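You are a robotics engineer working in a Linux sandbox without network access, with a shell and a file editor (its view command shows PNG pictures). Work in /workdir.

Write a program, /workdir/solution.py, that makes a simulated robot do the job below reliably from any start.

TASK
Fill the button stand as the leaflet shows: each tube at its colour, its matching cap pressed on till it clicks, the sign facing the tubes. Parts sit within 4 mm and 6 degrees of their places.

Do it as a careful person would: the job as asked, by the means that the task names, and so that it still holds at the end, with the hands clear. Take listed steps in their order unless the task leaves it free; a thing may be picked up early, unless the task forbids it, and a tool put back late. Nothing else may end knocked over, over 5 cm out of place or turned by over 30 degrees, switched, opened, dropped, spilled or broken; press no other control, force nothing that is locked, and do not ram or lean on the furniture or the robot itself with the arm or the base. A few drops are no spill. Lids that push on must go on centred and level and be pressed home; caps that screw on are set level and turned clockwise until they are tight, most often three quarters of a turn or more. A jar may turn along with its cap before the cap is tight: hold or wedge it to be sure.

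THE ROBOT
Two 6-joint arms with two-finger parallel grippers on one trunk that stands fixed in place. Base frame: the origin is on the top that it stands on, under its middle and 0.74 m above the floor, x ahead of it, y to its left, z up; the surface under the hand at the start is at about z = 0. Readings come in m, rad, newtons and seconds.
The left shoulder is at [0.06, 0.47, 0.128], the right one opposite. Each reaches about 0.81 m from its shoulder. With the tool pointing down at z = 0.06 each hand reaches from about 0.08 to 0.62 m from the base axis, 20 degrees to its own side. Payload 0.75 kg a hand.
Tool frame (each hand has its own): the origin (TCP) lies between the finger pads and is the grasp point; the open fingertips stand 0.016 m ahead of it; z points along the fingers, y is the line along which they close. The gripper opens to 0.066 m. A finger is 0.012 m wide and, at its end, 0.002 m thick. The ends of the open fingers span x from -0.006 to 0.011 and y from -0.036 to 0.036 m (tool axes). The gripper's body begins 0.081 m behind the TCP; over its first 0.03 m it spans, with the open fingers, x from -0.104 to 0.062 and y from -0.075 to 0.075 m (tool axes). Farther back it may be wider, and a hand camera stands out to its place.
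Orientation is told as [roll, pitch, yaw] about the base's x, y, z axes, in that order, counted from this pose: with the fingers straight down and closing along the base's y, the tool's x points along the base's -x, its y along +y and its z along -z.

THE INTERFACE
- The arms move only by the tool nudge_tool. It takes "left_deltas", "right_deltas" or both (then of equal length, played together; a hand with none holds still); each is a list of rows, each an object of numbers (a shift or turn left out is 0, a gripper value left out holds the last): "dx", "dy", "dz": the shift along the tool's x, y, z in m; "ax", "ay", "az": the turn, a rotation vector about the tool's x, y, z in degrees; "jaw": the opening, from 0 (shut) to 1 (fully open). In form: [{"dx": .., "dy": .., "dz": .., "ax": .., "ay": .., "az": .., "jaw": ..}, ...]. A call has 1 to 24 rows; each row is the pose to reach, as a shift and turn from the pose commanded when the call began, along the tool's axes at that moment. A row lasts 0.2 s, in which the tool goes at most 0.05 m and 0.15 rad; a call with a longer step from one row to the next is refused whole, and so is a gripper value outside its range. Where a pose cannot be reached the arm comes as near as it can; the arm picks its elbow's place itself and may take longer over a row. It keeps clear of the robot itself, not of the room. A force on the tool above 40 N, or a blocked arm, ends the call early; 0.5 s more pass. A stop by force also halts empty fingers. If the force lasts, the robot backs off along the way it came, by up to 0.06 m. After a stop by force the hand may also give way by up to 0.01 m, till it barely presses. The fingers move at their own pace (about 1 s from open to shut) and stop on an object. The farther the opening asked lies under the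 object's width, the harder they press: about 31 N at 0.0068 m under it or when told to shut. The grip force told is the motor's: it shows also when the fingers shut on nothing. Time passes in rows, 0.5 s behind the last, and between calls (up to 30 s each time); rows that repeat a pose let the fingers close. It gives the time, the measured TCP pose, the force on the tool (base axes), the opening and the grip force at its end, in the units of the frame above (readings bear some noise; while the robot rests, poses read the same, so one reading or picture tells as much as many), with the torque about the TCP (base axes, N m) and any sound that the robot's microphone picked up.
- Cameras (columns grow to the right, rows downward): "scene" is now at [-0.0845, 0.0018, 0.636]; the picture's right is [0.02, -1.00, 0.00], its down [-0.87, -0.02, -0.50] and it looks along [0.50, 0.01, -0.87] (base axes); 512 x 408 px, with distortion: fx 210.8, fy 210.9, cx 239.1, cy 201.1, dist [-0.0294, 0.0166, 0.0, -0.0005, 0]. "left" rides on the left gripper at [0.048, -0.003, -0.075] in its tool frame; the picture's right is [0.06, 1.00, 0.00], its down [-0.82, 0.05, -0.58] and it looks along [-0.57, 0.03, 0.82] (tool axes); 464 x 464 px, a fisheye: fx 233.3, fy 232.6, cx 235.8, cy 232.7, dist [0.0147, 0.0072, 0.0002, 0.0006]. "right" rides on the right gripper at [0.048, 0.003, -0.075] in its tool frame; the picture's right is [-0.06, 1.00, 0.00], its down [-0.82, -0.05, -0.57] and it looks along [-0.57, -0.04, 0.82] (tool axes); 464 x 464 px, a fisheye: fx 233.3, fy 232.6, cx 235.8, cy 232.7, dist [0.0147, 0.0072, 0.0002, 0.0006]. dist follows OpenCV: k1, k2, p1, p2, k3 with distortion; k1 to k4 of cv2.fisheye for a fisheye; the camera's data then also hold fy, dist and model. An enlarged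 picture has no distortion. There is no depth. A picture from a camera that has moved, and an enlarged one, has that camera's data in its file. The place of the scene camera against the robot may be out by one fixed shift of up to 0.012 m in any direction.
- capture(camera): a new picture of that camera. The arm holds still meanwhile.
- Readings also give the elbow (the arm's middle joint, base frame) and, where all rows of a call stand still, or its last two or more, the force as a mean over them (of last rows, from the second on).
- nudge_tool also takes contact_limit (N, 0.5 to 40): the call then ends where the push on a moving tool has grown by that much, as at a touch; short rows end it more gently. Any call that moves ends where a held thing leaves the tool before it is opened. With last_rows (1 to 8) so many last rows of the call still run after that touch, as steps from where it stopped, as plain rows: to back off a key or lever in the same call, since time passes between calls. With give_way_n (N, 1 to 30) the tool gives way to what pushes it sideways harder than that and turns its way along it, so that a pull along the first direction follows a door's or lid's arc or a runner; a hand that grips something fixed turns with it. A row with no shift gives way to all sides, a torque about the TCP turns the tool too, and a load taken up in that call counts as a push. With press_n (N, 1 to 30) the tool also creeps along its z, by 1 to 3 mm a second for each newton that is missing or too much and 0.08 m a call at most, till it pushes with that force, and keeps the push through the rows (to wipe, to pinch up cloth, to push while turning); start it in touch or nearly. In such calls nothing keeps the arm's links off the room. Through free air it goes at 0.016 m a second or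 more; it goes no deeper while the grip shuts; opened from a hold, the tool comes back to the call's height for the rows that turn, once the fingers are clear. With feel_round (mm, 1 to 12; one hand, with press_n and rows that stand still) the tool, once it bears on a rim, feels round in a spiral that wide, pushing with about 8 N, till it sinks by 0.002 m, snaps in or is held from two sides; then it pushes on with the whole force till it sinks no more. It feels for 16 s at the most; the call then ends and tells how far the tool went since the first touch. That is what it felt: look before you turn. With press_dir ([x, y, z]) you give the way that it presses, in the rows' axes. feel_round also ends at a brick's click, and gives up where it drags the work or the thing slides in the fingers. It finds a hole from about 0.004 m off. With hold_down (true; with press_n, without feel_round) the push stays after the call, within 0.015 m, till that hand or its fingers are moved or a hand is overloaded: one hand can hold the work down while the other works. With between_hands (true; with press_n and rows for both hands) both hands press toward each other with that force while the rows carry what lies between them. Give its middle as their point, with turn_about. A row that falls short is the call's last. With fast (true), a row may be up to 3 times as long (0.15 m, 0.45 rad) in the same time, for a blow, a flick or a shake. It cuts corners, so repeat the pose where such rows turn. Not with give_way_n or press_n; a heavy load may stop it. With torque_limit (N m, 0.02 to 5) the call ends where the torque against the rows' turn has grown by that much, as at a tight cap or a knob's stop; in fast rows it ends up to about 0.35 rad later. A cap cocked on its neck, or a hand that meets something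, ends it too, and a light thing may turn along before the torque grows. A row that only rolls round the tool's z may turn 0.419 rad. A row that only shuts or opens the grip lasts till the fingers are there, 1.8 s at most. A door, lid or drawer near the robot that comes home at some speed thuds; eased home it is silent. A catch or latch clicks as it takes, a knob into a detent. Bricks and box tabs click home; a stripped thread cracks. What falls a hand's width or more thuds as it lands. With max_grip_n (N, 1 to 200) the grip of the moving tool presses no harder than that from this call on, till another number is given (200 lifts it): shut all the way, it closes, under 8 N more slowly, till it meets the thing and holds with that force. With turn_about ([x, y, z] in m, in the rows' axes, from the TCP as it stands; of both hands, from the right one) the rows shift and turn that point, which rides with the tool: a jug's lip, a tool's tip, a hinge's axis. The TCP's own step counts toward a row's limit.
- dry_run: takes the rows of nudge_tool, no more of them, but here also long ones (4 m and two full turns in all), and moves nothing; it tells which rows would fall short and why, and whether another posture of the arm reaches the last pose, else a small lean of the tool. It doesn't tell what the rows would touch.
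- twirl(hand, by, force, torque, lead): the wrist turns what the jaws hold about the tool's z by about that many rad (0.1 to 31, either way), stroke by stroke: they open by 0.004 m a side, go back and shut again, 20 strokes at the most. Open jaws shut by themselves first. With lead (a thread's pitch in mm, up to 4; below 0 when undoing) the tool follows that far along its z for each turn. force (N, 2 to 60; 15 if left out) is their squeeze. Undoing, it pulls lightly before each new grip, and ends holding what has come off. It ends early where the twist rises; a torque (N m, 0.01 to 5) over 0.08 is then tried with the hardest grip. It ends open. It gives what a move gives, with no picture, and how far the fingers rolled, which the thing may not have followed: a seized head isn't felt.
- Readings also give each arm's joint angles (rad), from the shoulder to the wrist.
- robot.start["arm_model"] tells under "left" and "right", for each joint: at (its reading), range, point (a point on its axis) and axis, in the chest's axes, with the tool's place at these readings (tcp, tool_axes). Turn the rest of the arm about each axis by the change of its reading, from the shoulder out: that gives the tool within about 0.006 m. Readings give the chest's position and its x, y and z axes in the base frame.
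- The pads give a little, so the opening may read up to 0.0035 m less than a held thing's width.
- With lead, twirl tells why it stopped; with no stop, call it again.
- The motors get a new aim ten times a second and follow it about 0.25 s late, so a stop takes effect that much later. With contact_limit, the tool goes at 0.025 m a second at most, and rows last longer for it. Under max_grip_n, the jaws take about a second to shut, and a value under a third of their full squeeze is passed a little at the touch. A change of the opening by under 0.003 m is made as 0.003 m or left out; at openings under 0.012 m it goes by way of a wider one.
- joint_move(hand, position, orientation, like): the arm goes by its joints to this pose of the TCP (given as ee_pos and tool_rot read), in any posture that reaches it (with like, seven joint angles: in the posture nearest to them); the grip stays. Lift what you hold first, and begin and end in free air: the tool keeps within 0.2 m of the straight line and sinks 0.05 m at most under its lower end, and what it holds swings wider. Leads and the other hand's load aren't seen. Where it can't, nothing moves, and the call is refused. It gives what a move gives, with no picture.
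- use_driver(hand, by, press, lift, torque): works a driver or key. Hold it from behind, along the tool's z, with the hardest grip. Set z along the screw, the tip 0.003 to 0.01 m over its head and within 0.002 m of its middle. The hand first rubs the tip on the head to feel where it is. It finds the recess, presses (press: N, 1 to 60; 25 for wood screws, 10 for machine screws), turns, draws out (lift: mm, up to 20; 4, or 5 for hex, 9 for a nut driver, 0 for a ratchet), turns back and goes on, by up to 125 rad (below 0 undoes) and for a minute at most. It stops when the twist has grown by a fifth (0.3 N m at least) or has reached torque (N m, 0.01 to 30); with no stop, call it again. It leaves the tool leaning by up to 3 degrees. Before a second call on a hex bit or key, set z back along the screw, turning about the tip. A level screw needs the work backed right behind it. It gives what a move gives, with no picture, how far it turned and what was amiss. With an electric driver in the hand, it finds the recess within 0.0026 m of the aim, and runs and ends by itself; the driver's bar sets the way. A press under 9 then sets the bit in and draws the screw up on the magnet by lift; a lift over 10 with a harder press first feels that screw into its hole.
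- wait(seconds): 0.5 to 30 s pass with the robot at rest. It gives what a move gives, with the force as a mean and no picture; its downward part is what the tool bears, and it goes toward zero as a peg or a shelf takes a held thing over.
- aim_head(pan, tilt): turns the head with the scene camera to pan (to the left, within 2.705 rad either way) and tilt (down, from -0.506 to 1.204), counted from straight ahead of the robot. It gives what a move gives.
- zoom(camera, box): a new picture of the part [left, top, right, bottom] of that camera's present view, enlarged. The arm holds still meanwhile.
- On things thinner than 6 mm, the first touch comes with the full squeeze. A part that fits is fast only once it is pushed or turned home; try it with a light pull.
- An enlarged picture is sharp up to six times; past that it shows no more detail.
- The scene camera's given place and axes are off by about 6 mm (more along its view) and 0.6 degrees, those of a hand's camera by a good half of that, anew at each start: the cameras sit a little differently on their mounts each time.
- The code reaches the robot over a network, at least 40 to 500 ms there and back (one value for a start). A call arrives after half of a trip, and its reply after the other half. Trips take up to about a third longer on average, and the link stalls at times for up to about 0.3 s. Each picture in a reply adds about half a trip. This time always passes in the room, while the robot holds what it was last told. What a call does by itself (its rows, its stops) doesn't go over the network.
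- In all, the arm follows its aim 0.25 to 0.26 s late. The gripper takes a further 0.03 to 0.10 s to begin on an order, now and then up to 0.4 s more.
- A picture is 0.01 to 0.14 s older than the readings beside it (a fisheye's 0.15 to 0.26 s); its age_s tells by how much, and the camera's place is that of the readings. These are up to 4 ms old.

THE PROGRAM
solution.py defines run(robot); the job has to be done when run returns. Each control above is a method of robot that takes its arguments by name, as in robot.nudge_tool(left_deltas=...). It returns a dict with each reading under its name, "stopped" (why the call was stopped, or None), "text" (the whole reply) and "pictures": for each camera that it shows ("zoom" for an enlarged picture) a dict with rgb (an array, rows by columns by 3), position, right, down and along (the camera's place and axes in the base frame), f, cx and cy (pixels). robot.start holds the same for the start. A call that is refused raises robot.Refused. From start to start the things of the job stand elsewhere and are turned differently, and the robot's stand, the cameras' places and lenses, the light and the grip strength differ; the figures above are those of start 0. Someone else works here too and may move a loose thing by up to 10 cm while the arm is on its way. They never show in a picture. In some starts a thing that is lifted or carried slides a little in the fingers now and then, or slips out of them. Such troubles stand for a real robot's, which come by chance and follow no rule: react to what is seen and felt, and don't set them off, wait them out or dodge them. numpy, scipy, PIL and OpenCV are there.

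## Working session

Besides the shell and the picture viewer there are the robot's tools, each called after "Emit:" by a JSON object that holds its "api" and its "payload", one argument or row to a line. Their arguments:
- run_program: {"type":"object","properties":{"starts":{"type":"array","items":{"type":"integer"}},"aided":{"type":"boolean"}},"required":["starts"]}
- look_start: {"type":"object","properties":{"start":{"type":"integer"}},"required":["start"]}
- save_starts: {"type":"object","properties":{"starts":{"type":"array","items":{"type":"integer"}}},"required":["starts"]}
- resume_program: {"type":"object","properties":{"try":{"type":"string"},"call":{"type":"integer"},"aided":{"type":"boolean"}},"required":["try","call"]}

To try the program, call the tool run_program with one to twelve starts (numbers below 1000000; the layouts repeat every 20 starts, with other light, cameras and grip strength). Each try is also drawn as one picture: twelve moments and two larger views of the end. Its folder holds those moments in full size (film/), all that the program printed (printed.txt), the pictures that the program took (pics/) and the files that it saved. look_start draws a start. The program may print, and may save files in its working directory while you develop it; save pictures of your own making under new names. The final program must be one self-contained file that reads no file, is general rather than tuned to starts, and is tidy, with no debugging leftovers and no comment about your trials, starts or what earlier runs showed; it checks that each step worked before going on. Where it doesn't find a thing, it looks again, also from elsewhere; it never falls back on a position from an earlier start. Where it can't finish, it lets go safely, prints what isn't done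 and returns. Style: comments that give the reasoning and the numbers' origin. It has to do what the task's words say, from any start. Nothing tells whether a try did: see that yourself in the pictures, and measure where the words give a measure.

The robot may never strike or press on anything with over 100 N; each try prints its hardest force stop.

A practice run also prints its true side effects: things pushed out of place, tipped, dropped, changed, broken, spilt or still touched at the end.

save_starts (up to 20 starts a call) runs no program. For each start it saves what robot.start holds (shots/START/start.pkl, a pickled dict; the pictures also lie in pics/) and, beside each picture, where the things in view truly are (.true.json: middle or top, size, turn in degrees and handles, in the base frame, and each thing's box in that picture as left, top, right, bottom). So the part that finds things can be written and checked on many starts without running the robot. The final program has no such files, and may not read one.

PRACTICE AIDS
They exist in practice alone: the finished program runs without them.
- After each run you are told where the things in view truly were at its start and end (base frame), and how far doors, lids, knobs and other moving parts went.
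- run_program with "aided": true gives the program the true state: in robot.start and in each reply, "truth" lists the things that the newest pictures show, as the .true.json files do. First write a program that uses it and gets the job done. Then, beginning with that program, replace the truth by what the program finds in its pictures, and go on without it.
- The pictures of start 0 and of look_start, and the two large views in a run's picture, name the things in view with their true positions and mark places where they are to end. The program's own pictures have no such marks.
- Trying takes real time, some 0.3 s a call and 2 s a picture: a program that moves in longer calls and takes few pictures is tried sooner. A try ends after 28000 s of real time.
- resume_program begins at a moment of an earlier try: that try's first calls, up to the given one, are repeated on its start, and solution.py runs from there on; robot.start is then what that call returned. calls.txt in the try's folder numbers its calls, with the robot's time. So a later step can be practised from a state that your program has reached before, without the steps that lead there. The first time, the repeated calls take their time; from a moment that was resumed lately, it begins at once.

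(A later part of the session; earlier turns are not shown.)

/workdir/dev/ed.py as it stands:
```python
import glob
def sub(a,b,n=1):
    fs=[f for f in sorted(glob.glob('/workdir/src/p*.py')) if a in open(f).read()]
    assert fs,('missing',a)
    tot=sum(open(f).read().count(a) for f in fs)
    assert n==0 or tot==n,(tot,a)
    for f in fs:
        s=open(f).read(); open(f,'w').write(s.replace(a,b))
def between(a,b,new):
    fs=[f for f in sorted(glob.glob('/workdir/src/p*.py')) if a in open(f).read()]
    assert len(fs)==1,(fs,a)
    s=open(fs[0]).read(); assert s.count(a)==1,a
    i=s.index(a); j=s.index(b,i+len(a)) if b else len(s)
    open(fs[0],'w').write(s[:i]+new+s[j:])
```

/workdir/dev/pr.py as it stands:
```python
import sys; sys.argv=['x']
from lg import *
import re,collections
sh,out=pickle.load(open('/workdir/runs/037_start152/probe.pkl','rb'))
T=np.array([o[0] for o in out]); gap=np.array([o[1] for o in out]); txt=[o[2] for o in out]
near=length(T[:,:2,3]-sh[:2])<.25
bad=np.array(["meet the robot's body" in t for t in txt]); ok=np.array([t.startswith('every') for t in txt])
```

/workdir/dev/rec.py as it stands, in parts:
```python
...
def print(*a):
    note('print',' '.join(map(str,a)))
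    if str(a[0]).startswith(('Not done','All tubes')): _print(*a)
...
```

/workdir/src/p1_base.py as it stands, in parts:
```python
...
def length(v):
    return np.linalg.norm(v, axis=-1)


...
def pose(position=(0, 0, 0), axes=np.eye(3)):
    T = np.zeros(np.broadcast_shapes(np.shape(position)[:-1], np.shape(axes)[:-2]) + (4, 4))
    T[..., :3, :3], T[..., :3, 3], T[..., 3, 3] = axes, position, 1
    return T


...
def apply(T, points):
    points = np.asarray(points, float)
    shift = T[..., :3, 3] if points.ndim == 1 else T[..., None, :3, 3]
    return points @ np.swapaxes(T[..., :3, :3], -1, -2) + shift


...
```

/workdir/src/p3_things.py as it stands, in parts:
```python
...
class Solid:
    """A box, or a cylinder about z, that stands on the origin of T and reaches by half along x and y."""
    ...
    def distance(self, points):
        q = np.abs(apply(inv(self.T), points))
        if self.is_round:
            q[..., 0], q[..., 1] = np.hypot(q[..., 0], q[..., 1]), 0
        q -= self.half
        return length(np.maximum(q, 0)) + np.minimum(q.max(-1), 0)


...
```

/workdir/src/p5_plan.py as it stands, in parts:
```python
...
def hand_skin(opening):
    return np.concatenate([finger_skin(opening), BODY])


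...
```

```bash
cd /workdir/dev; python3 - <<'E'
exec(open('pr.py').read())
k=near&(bad|ok); Tk=T[k]; b=bad[k]; P=apply(Tk,hand_skin(.06))
def acc(d):
    ts=np.sort(d); a=[((d<t)==b).mean() for t in ts]; i=int(np.argmax(a)); return f"acc {a[i]:.3f} at {ts[i]:.3f}; bad max {np.percentile(d[b],[90,97,100]).round(3)} ok min {np.percentile(d[~b],[0,10,30]).round(3)}"
print('now',acc(gap[k]))
for z in (0,.04,.08,.128): print('sphere',z,acc(length(P-[*sh[:2],z]).min(1)))
for h in (.04,.07,.1,.13,.17):
    for r in (.055,.08,.1): print('post',r,h,acc(Solid(pose([*sh[:2],0]),(r,r),h,True).distance(P).min(1)))
E
```

```text
now acc 0.830 at 0.018; bad max [0.026 0.039 0.053] ok min [-0.009  0.009  0.029]
sphere 0 acc 0.908 at 0.129; bad max [0.129 0.134 0.139] ok min [0.103 0.129 0.142]
sphere 0.04 acc 0.878 at 0.110; bad max [0.11  0.115 0.119] ok min [0.081 0.106 0.118]
sphere 0.08 acc 0.841 at 0.088; bad max [0.095 0.103 0.118] ok min [0.054 0.084 0.102]
sphere 0.128 acc 0.830 at 0.081; bad max [0.083 0.095 0.111] ok min [0.048 0.068 0.09 ]
post 0.055 0.04 acc 0.921 at 0.062; bad max [0.062 0.067 0.071] ok min [0.036 0.065 0.077]
post 0.08 0.04 acc 0.927 at 0.043; bad max [0.041 0.045 0.053] ok min [0.024 0.044 0.058]
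post 0.1 0.04 acc 0.938 at 0.025; bad max [0.025 0.029 0.038] ok min [0.017 0.029 0.042]
post 0.055 0.07 acc 0.888 at 0.045; bad max [0.05  0.056 0.062] ok min [0.021 0.048 0.06 ]
post 0.08 0.07 acc 0.916 at 0.031; bad max [0.028 0.033 0.038] ok min [-0.001  0.031  0.042]
post 0.1 0.07 acc 0.921 at 0.013; bad max [0.01  0.015 0.018] ok min [-0.008  0.014  0.027]
post 0.055 0.1 acc 0.850 at 0.034; bad max [0.039 0.047 0.062] ok min [0.008 0.03  0.047]
post 0.08 0.1 acc 0.893 at 0.014; bad max [0.018 0.026 0.037] ok min [-0.004  0.015  0.027]
post 0.1 0.1 acc 0.912 at 0.003; bad max [0.002 0.007 0.017] ok min [-0.024  0.003  0.012]
post 0.055 0.13 acc 0.824 at 0.026; bad max [0.037 0.046 0.062] ok min [-0.009  0.017  0.038]
post 0.08 0.13 acc 0.843 at 0.006; bad max [0.012 0.021 0.037] ok min [-0.022 -0.001  0.017]
post 0.1 0.13 acc 0.880 at -0.011; bad max [-0.006  0.001  0.017] ok min [-0.034 -0.01   0.002]
post 0.055 0.17 acc 0.830 at 0.018; bad max [0.026 0.038 0.053] ok min [-0.01   0.009  0.029]
post 0.08 0.17 acc 0.805 at -0.004; bad max [0.005 0.015 0.028] ok min [-0.034 -0.012  0.006]
post 0.1 0.17 acc 0.830 at -0.019; bad max [-0.008 -0.001  0.013] ok min [-0.054 -0.027 -0.009]
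```

```bash
cd /workdir/dev; python3 - <<'E'
exec(open('pr.py').read())
k=near&(bad|ok); Tk=T[k]; b=bad[k]; P=apply(Tk,hand_skin(.06))
R=[]
for h in np.arange(.02,.09,.01):
  for r in np.arange(.09,.15,.005):
    d1=Solid(pose([*sh[:2],0]),(r,r),h,True).distance(P).min(1)
    for r2 in (.04,.05,.055,.06,.07):
      d=np.minimum(d1,Solid(pose([*sh[:2],0]),(r2,r2),.17,True).distance(P).min(1))
      R.append((((d<.005)==b).mean(),h,r,r2,(b&(d>.005)).sum(),(b&(d>.018)).sum(),(~b&(d<-.002)).sum()))
for x in sorted(R,reverse=True)[:6]+[x for x in sorted(R,reverse=True) if x[3]==.055][:4]: print(np.round(x,3).tolist())
print(b.sum(),(~b).sum())
E
```

```text
[0.925, 0.07, 0.11, 0.04, 11.0, 0.0, 6.0]
[0.925, 0.06, 0.115, 0.04, 12.0, 0.0, 3.0]
[0.918, 0.08, 0.105, 0.04, 10.0, 0.0, 13.0]
[0.918, 0.07, 0.105, 0.04, 22.0, 0.0, 3.0]
[0.916, 0.07, 0.115, 0.04, 2.0, 0.0, 11.0]
[0.912, 0.06, 0.12, 0.04, 6.0, 0.0, 5.0]
[0.895, 0.07, 0.11, 0.055, 8.0, 0.0, 20.0]
[0.895, 0.06, 0.115, 0.055, 9.0, 0.0, 17.0]
[0.893, 0.07, 0.105, 0.055, 17.0, 0.0, 17.0]
[0.891, 0.08, 0.105, 0.055, 6.0, 0.0, 27.0]
178 288
```

```bash
cd /workdir && ls && wc -l src/* && grep -n "TRUNK" -n src/*.py && cat build.sh
```

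```text
__pycache__
build.sh
dev
old
pics
runs
shots
solution.py
src
start0
view
   241 src/p1_base.py
   150 src/p2_fit.py
   462 src/p3_things.py
   286 src/p4_arm.py
   134 src/p5_plan.py
   194 src/p6_table.py
   552 src/p7_job.py
  2019 total
src/p5_plan.py:8:TRUNK = [Solid(pose(), (0.055, 0.055), 0.04, True), Solid(pose(-0.01 * X), (0.04, 0.04), 0.7, True),
src/p6_table.py:51:        return TRUNK + self.holder + [solid for thing in things if thing.T is not None for solid in thing.solids()]
#!/bin/sh
cd /workdir; cat src/p*.py > solution.py; for f in "$@"; do cat dev/$f.py >> solution.py; done; python3 -m py_compile solution.py; wc -l solution.py
```

```bash
cd /workdir && cat src/p5_plan.py
```

```text
# ---------------------------------------------------------------- choosing grips and ways
# All costs share one scale, on which 1 is as bad as a margin that has just run out.

TABLE = Solid(pose(-0.1 * Z), (2, 2), 0.1)
# The head's mast with its foot, and the posts that the shoulders sit on.
TRUNK = [Solid(pose(), (0.055, 0.055), 0.04, True), Solid(pose(-0.01 * X), (0.04, 0.04), 0.7, True),
         *(Solid(pose([0.06, y, 0]), (0.055, 0.055), 0.17, True) for y in (-0.47, 0.47))]
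# The gripper's body as the robot's data give it, its camera, and the wrist behind it.
BODY = np.concatenate([box_skin([-0.104, -0.075, -0.111], [0.062, 0.075, -0.081], 0.03),
                       box_skin([0.035, -0.02, -0.09], [0.064, 0.02, -0.062], 0.02),
                       box_skin([-0.06, -0.05, -0.23], [0.045, 0.05, -0.14], 0.05)])


def finger_skin(opening):
    """Points on the fingers: wedges that grow by 0.54 mm in thickness and 0.34 mm in width per mm from the tip."""
    return np.array([[PAD[0] + x * (0.006 + 0.17 * back), side * (opening / 2 + y * min(0.002 + 0.54 * back, 0.042)),
                      0.016 - back]
                     for back in (0, 0.01, 0.02, 0.032, 0.045, 0.06, 0.078)
                     for x in (-1, 0, 1) for y in (0, 1) for side in (-1, 1)])


def hand_skin(opening):
    return np.concatenate([finger_skin(opening), BODY])


def hand_solids(T):
    """The fingertips, the fingers, the camera, the gripper's body and the wrist of a hand at the tool pose T."""
    return [Solid(T @ pose([x, 0, z]), half, height) for x, z, half, height in (
        (0.004, -0.02, (0.012, 0.035), 0.036), (0.004, -0.081, (0.019, 0.06), 0.061),
        (0.05, -0.09, (0.015, 0.02), 0.028), (-0.021, -0.111, (0.083, 0.075), 0.03),
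        (-0.008, -0.26, (0.053, 0.05), 0.15))]


def clearance(T, skin, solids):
    """The least distance from the points of the skin, in each of the frames T, to the solids (0.1 m at most)."""
    points, least = apply(T, skin), np.full(len(T), 0.1)
    size = length(skin).max()
    for solid in solids:
        near = solid.distance(T[:, :3, 3]) < size + 0.05
        if near.any():
            least[near] = np.minimum(least[near], solid.distance(points[near]).min(-1))
    return least


def strain(margin, ample):
    """A cost that is zero for an ample margin, one for none, and infinite below that."""
    return np.where(margin < 0, np.inf, np.maximum(0, 1 - margin / ample) ** 2)


def table_costs(tools):
    """The hand works with its jaws level, and its body over the table."""
    lowest = (tools[..., 2, :3] @ BODY.T).min(-1) + tools[..., 2, 3]
    return np.where(np.abs(tools[..., 2, 1]) < 0.13, strain(lowest - 0.005, 0.025), np.inf)


def stance_costs(arm, tools, rise, opening, solids, give):
    """How ill the arm can stand at each of the tool poses, and rise straight up from there by that much.

    Ample are 50 mm of reach and 18 mm of room round the hand; give loosens both. Rolled wrists cost a little, and
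    so does a pose near one at which a step failed.
    """
    costs = table_costs(tools) + strain(np.minimum(arm.slack(tools), arm.slack(raised(tools, rise))) + give, 0.05)
    able = np.isfinite(costs)
    if able.any():
        skin, T = hand_skin(opening), tools[able]
        gap = np.min([clearance(raised(T, h), skin, solids) for h in (0, rise / 2, rise)], 0)
        roll = backward(arm.shoulder, T)[:, [3, 5]]
        costs[able] += 2 * strain(gap - 0.003 + give, 0.015) + 0.03 * np.sum(roll**2, 1)
        for M in arm.mishaps:
            apart = length((T - M)[:, :2, 3]) / 0.03 + np.linalg.norm((T - M)[:, :3, :3], axis=(1, 2)) / 0.5
            costs[able] += np.exp(-apart**2)
    return costs


def best_stances(arm, thing, T, grips, rise, opening, solids, give=0):
    """For each grip, the cost and the tool pose of the best turn in which the arm has the thing at T."""
    tools = T @ thing.turns @ inv(grips)[:, None]
    costs = stance_costs(arm, tools.reshape(-1, 4, 4), rise, opening, solids, give).reshape(tools.shape[:2])
    return costs.min(1), tools[np.arange(len(grips)), costs.argmin(1)]


def chart(arm, T):
    """A tool pose as the wrist's bearing, distance and height from the shoulder, and the tool's heading and tilt.

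    Straight lines in these terms stay within reach, and keep a held thing upright.
    """
    w, heading = wrist_of(T) - arm.shoulder, bearing(T[:3, 1]) - np.pi / 2
    return np.array([bearing(w), length(w[:2]), w[2], wrap(heading - bearing(w)),
                     np.arctan2(T[:3, 2] @ radial(heading), -T[2, 2])])


def unchart(arm, c):
    R = attitude(c[:, 0] + c[:, 3], c[:, 4])
    return pose(arm.shoulder + c[:, 1:2] * radial(c[:, 0]) + c[:, 2:3] * Z + HAND * R[..., 2], R)


def ways(arm, ends, seed, n=400):
    """Random ways over two corners between the ends, shortest first: their tool poses, and how far along each lies."""
    rng = np.random.default_rng(seed)
    detours = rng.uniform([-0.35, -0.2, 0, -1.2, -0.3], [0.35, 0.08, 0.22, 1.2, 0.1], (n, 2, 5))
    detours *= rng.random((n, 2, 5)) < [0.35, 0.55, 0.9, 0.15, 0.1]  # most ways only rise and draw in
    detours[:n // 8, :, [0, 3, 4]] = detours[0] = 0
    corners = np.concatenate([np.tile(ends[:1], (n, 1, 1)), ends + detours, np.tile(ends[1:], (n, 1, 1))], 1)
    legs = length(np.diff(corners, axis=1) * [0.45, 1, 1, 0.1, 0.2]) + 1e-6  # angles count by their usual levers
    for k in np.argsort(legs.sum(1)):
        marks = np.r_[0, np.cumsum(legs[k])]
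        along = np.linspace(0, marks[-1], int(marks[-1] / 0.015) + 2)
        yield unchart(arm, np.stack([np.interp(along, marks, c) for c in corners[k].T], 1)), along


def find_way(arm, goal, skin, solids, margin=0.025):
    """Tool poses that lead to the goal: the shortest way that keeps the margin, or else keeps half of it.

    The margin covers the arm's lag and the error of its readings. Toward the way's ends, which may lie closer to
    things than that, it tapers off.
    """
    ends = np.array([chart(arm, arm.tool), chart(arm, goal)])
    end_tools = unchart(arm, ends)
    end_gaps, end_slack = clearance(end_tools, skin, solids) - 0.003, min(0, arm.slack(end_tools).min() - 0.001)
    best, best_spare = None, -margin / 2
    for seed in range(8):
        for tools, along in ways(arm, ends, seed):
            if arm.slack(tools).min() >= end_slack:
                need = np.minimum(margin, np.minimum(end_gaps[0] + 0.15 * along, end_gaps[1] + 0.15 * along[::-1]))
                spare = (clearance(tools, skin, solids) - need).min()
                if spare > best_spare:
                    best, best_spare = tools, spare
                if spare >= 0:
                    break
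        if best is not None:
            return [*best[1:-1], goal]
    raise Setback(f"the {arm.name} arm has no free way")
```

```bash
cd /workdir/dev && python3 - <<'E'
from ed import *
sub('''# The head's mast with its foot, and the posts that the shoulders sit on.
TRUNK = [Solid(pose(), (0.055, 0.055), 0.04, True), Solid(pose(-0.01 * X), (0.04, 0.04), 0.7, True),
         *(Solid(pose([0.06, y, 0]), (0.055, 0.055), 0.17, True) for y in (-0.47, 0.47))]
''','''# The head's mast and the shoulders' posts, each with its foot: as wide as the room that dry_run keeps clear there.
TRUNK = [Solid(pose(foot), (radius, radius), height, True) for foot, radius, height in (
    ([-0.01, 0, 0], 0.04, 0.7), ([0, 0, 0], 0.055, 0.04), ([0.06, 0.47, 0], 0.04, 0.17), ([0.06, 0.47, 0], 0.115, 0.06),
    ([0.06, -0.47, 0], 0.04, 0.17), ([0.06, -0.47, 0], 0.115, 0.06))]
''')
E
cd /workdir && ./build.sh rec && awk 'length>120' src/*.py && cat src/p1_base.py
```

```text
2071 solution.py
"""Fills the button stand: four tubes into the holes of their colours, a cap onto each, then the sign into its slot.

The play is small (2 mm round a tube, about 1 mm round the sign), while the arms' readings are out by several
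millimetres and degrees. So nothing is put in by the readings alone:

- Models of the things are laid over the pictures, first roughly by colour, then exactly by their edges.
- The stand is the common reference. The scene camera finds it and everything else. Each hand's camera finds it
  too, which tells where that hand truly is, and it sees how the load sits in the fingers.
- Grips and ways are chosen by cost, from the arms' reach and the room that the other things leave.
- Each step ends with a check. One that fails raises Setback; the table is then surveyed again, and the work goes on
  from wherever the part is found: moved, fallen over, still in a hand, or in its place but not home.

Lengths are in metres, angles in radians and forces in newtons unless said otherwise. The robot's figures come from
its description; the things' sizes and colours were measured on the kit.
"""
from functools import cached_property
from itertools import cycle

import cv2
import numpy as np
from scipy.ndimage import map_coordinates
from scipy.spatial.transform import Rotation

# ---------------------------------------------------------------- poses (4 x 4 matrices, singly or in stacks)

X, Y, Z = np.eye(3)
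inv = np.linalg.inv


def length(v):
    return np.linalg.norm(v, axis=-1)


def unit(v):
    return v / np.maximum(length(v), 1e-12)[..., None]


def wrap(angle):
    return (angle + np.pi) % (2 * np.pi) - np.pi


def around(n):
    """n angles, evenly spread round the circle."""
    return np.arange(n) * 2 * np.pi / n


def radial(angles):
    """Level unit vectors at these bearings."""
    return np.stack([np.cos(angles), np.sin(angles), np.zeros_like(angles)], -1)


def bearing(v):
    return np.arctan2(v[..., 1], v[..., 0])


def turn(axis, angle):
    return Rotation.from_rotvec(np.multiply.outer(angle, axis)).as_matrix()


def pose(position=(0, 0, 0), axes=np.eye(3)):
    T = np.zeros(np.broadcast_shapes(np.shape(position)[:-1], np.shape(axes)[:-2]) + (4, 4))
    T[..., :3, :3], T[..., :3, 3], T[..., 3, 3] = axes, position, 1
    return T


def twist(v):
    """The pose given by a shift v[:3] and a rotation vector v[3:]."""
    v = np.asarray(v, float)
    return pose(v[..., :3], Rotation.from_rotvec(v[..., 3:]).as_matrix())


def untwist(T):
    return np.r_[T[:3, 3], Rotation.from_matrix(T[:3, :3]).as_rotvec()]


def raised(T, height):
    return pose(height * Z) @ T


def apply(T, points):
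    points = np.asarray(points, float)
    shift = T[..., :3, 3] if points.ndim == 1 else T[..., None, :3, 3]
    return points @ np.swapaxes(T[..., :3, :3], -1, -2) + shift


def turns_at(height, angles):
    """Level poses at that height over the origin, one for each angle."""
    return pose(height * Z, turn(Z, angles))


def nudged(T, x, about):
    """The pose T, moved by the twist x of the frame about."""
    return about @ twist(x) @ inv(about) @ T


def upright(T, height):
    """The level pose at that height with the place and the turn that T has, seen from above."""
    return pose([*T[:2, 3], height], turn(Z, bearing(T[:3, 1]) - np.pi / 2))


def tumbles(T):
    """By how many quarter turns the pose has tipped over."""
    return round(np.arccos(np.clip(T[2, 2], -1, 1)) / (np.pi / 2))


# ---------------------------------------------------------------- pictures

COLOURS = ("red", "yellow", "green", "blue")
LABELS = RED, YELLOW, GREEN, BLUE, WOOD, SHADE, HOLLOW, BLACK, BOARD, GREY = range(10)
# The first five labels' colours, as multiples of the grey table's.
TINT = np.array([[1.23, 0.44, 0.41], [1.46, 1.27, 0.38], [0.44, 0.93, 0.53], [0.40, 0.66, 1.16], [1.22, 0.95, 0.64]])
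# Through a tube's wall the buttons look pale: their red, green and blue over the mean of the three.
PASTEL = np.array([[1.168, 0.920, 0.912], [1.140, 1.039, 0.821], [0.970, 1.068, 0.962], [0.931, 0.961, 1.108]])
LUMA = np.ones(3)


def classify(rgb):
    """Labels each pixel. Hues: red 2, wood 32, yellow 48, green 132, the sign's board 155, blue 220 degrees.

    The bounds on brightness are low, since the hand shades what it is near. In bright light the red channel clips,
    and wood takes on yellow's hue; but its green exceeds its blue by 0.4 at most, yellow's by 0.5 or more.
    """
    h, s, v = np.moveaxis(cv2.cvtColor(rgb, cv2.COLOR_RGB2HSV), -1, 0)
    labels = np.full(h.shape, GREY, np.uint8)
    labels[v < 0.36] = BLACK
    woody = (h > 16) & (h <= np.where(v > 0.95, 70, 42)) & (s > 0.24)
    labels[woody & (v > 0.16)] = HOLLOW
    labels[woody & (v > 0.45)] = SHADE
    labels[woody & (v > 0.72)] = WOOD
    labels[(h > 105) & (h < 190) & (s > 0.22) & (v > 0.1) & (v <= 0.5)] = BOARD
    labels[((h < 13) | (h > 345)) & (s > 0.42) & (v > 0.25)] = RED
    labels[(h > 42) & (h < 70) & ((s > 0.48) | (rgb[..., 1] - rgb[..., 2] > 0.45)) & (v > 0.4)] = YELLOW
    labels[(h > 105) & (((h < 148) & (s > 0.32) & (v > 0.5)) | ((h < 141) & (s > 0.45) & (v > 0.22)))] = GREEN
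    labels[(h > 205) & (h < 238) & (s > 0.42) & (v > 0.28)] = BLUE
    return labels


class Picture:
    """A camera's picture with its lens model; T is the camera's pose in the base frame.

    The colours are divided by the table's (white), which takes out the camera's brightness and cast.
    """

    def __init__(self, data, white=None):
        axes = np.array([data["right"], data["down"], data["along"]], float).T
        self.T = pose(data["position"], Rotation.from_matrix(axes).as_matrix())
        self.f = np.array([data["f"], data.get("fy", data["f"])])
        self.c = np.array([data["cx"], data["cy"]])
        self.fisheye = data.get("model") == "fisheye"
        self.k = np.array(data.get("dist", np.zeros(5)), float)
        raw = np.asarray(data["rgb"], np.float32)
        self.size = np.array(raw.shape[1::-1])
        self.white = self.table_colour(raw) if white is None else white
        self.rgb = cv2.GaussianBlur(raw / self.white.astype(np.float32), (0, 0), 0.7)
        self.labels, self.pale = classify(self.rgb), self.rgb.min(-1)
        # Most of any picture is plain, so the median colour change over two pixels is the camera's grain.
        # A pixel is busy where the change is well above that: a clear tube's edges add only a few hundredths.
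        change = np.sqrt(sum(np.sum(cv2.Sobel(self.rgb, -1, *d, scale=0.25) ** 2, -1) for d in ((1, 0), (0, 1))))
        self.grain = float(np.median(change))
        self.busy = cv2.GaussianBlur(np.clip((change - 1.5 * self.grain) / 0.015, 0, 1), (0, 0), 1.5)

    def likeness(self, tints):
        """For each tint, how like it each pixel is, whatever its brightness: from 0, as for the table, to 1."""
        rgb = cv2.GaussianBlur(self.rgb, (0, 0), 1.5)
        shares, tints = rgb / (rgb.mean(-1, keepdims=True) + 1e-3), tints / tints.mean(1, keepdims=True)
        return [np.maximum(0, 1 - length(shares - tint) / length(tint - 1)) for tint in tints]

    @cached_property
    def pastel(self):
        """For each colour, how much each pixel looks like its buttons through a tube's wall."""
        return [likeness * (self.pale > 0.3) for likeness in self.likeness(PASTEL)]

    @cached_property
    def vivid(self):
        """For each colour, the pixels that look like its bare button, in light or shade."""
        return [(likeness > 0.4) & (self.labels != GREY) for likeness in self.likeness(TINT[:4])]

    @staticmethod
    def table_colour(raw):
        """The table is the largest grey area; in a picture without it, a middle grey has to do."""
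        px = raw[::3, ::3].reshape(-1, 3)
        top = px.max(1)
        grey = px[(top > 60) & (top - px.min(1) < 0.22 * top)]
        return np.median(grey, axis=0) if len(grey) > 200 else np.full(3, 140.0)

    def pixels(self, q):
        """Where points given in the camera's own frame show in the picture (OpenCV's two lens models)."""
        k = self.k
        if self.fisheye:
            r = np.maximum(np.hypot(q[..., 0], q[..., 1]), 1e-9)
            t = np.arctan2(r, q[..., 2])
            t2 = t * t
            bent = t * (1 + t2 * (k[0] + t2 * (k[1] + t2 * (k[2] + t2 * k[3]))))
            return q[..., :2] * (bent / r)[..., None] * self.f + self.c
        depth = np.maximum(q[..., 2], 1e-4)
        x, y = q[..., 0] / depth, q[..., 1] / depth
        r2 = x * x + y * y
        gain = 1 + r2 * (k[0] + r2 * (k[1] + r2 * k[4]))
        return np.stack([x * gain + 2 * k[2] * x * y + k[3] * (r2 + 2 * x * x),
                         y * gain + 2 * k[3] * x * y + k[2] * (r2 + 2 * y * y)], -1) * self.f + self.c

    def project(self, points):
        return self.pixels(apply(inv(self.T), points))

    def shows(self, uv, margin=0):
        return np.all((uv >= margin) & (uv <= self.size - 1 - margin), axis=-1)

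    def sample(self, uv):
        at = [uv[..., 1], uv[..., 0]]
        return np.stack([map_coordinates(self.rgb[..., c], at, order=1, mode="nearest") for c in range(3)], -1)

    def look_up(self, table, uv, outside):
        u, v = np.moveaxis(np.clip(np.rint(uv), 0, self.size - 1).astype(int), -1, 0)
        return np.where(self.shows(uv), table[v, u], outside)

    def label_at(self, uv):
        """The label of each pixel; outside the picture BLACK, the arms' colour, which says nothing."""
        return self.look_up(self.labels, uv, BLACK)

    def score(self, T, points, gains):
        """Sums the gains of the labels under the points, given in the frame(s) T of the camera's frame."""
        table = np.zeros(len(LABELS))
        table[list(gains)] = list(gains.values())
        return table[self.label_at(self.pixels(apply(T, np.reshape(points, (-1, 3)))))].sum(-1)

    def total(self, table, T, points, outside=0):
        """Like score, for a table that holds a value for each pixel."""
        return self.look_up(table, self.pixels(apply(T, np.reshape(points, (-1, 3)))), outside).sum(-1)

    def paler(self, T, inside, outside, floor=0):
        """Counts the points inside that are paler than their partners outside, and than the floor.

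        A step of 0.12 of the table's brightness, which is well clear of the grain, counts in full.
        """
        a, b = (self.look_up(self.pale, self.pixels(apply(T, points)), np.nan) for points in (inside, outside))
        return np.nansum(np.clip((a - np.maximum(b, floor)) / 0.12, 0, 1), -1)

    def whiter(self, T, inside, outside):
        """White things are also paler than the table."""
        return self.paler(T, inside, outside, 0.95)
```

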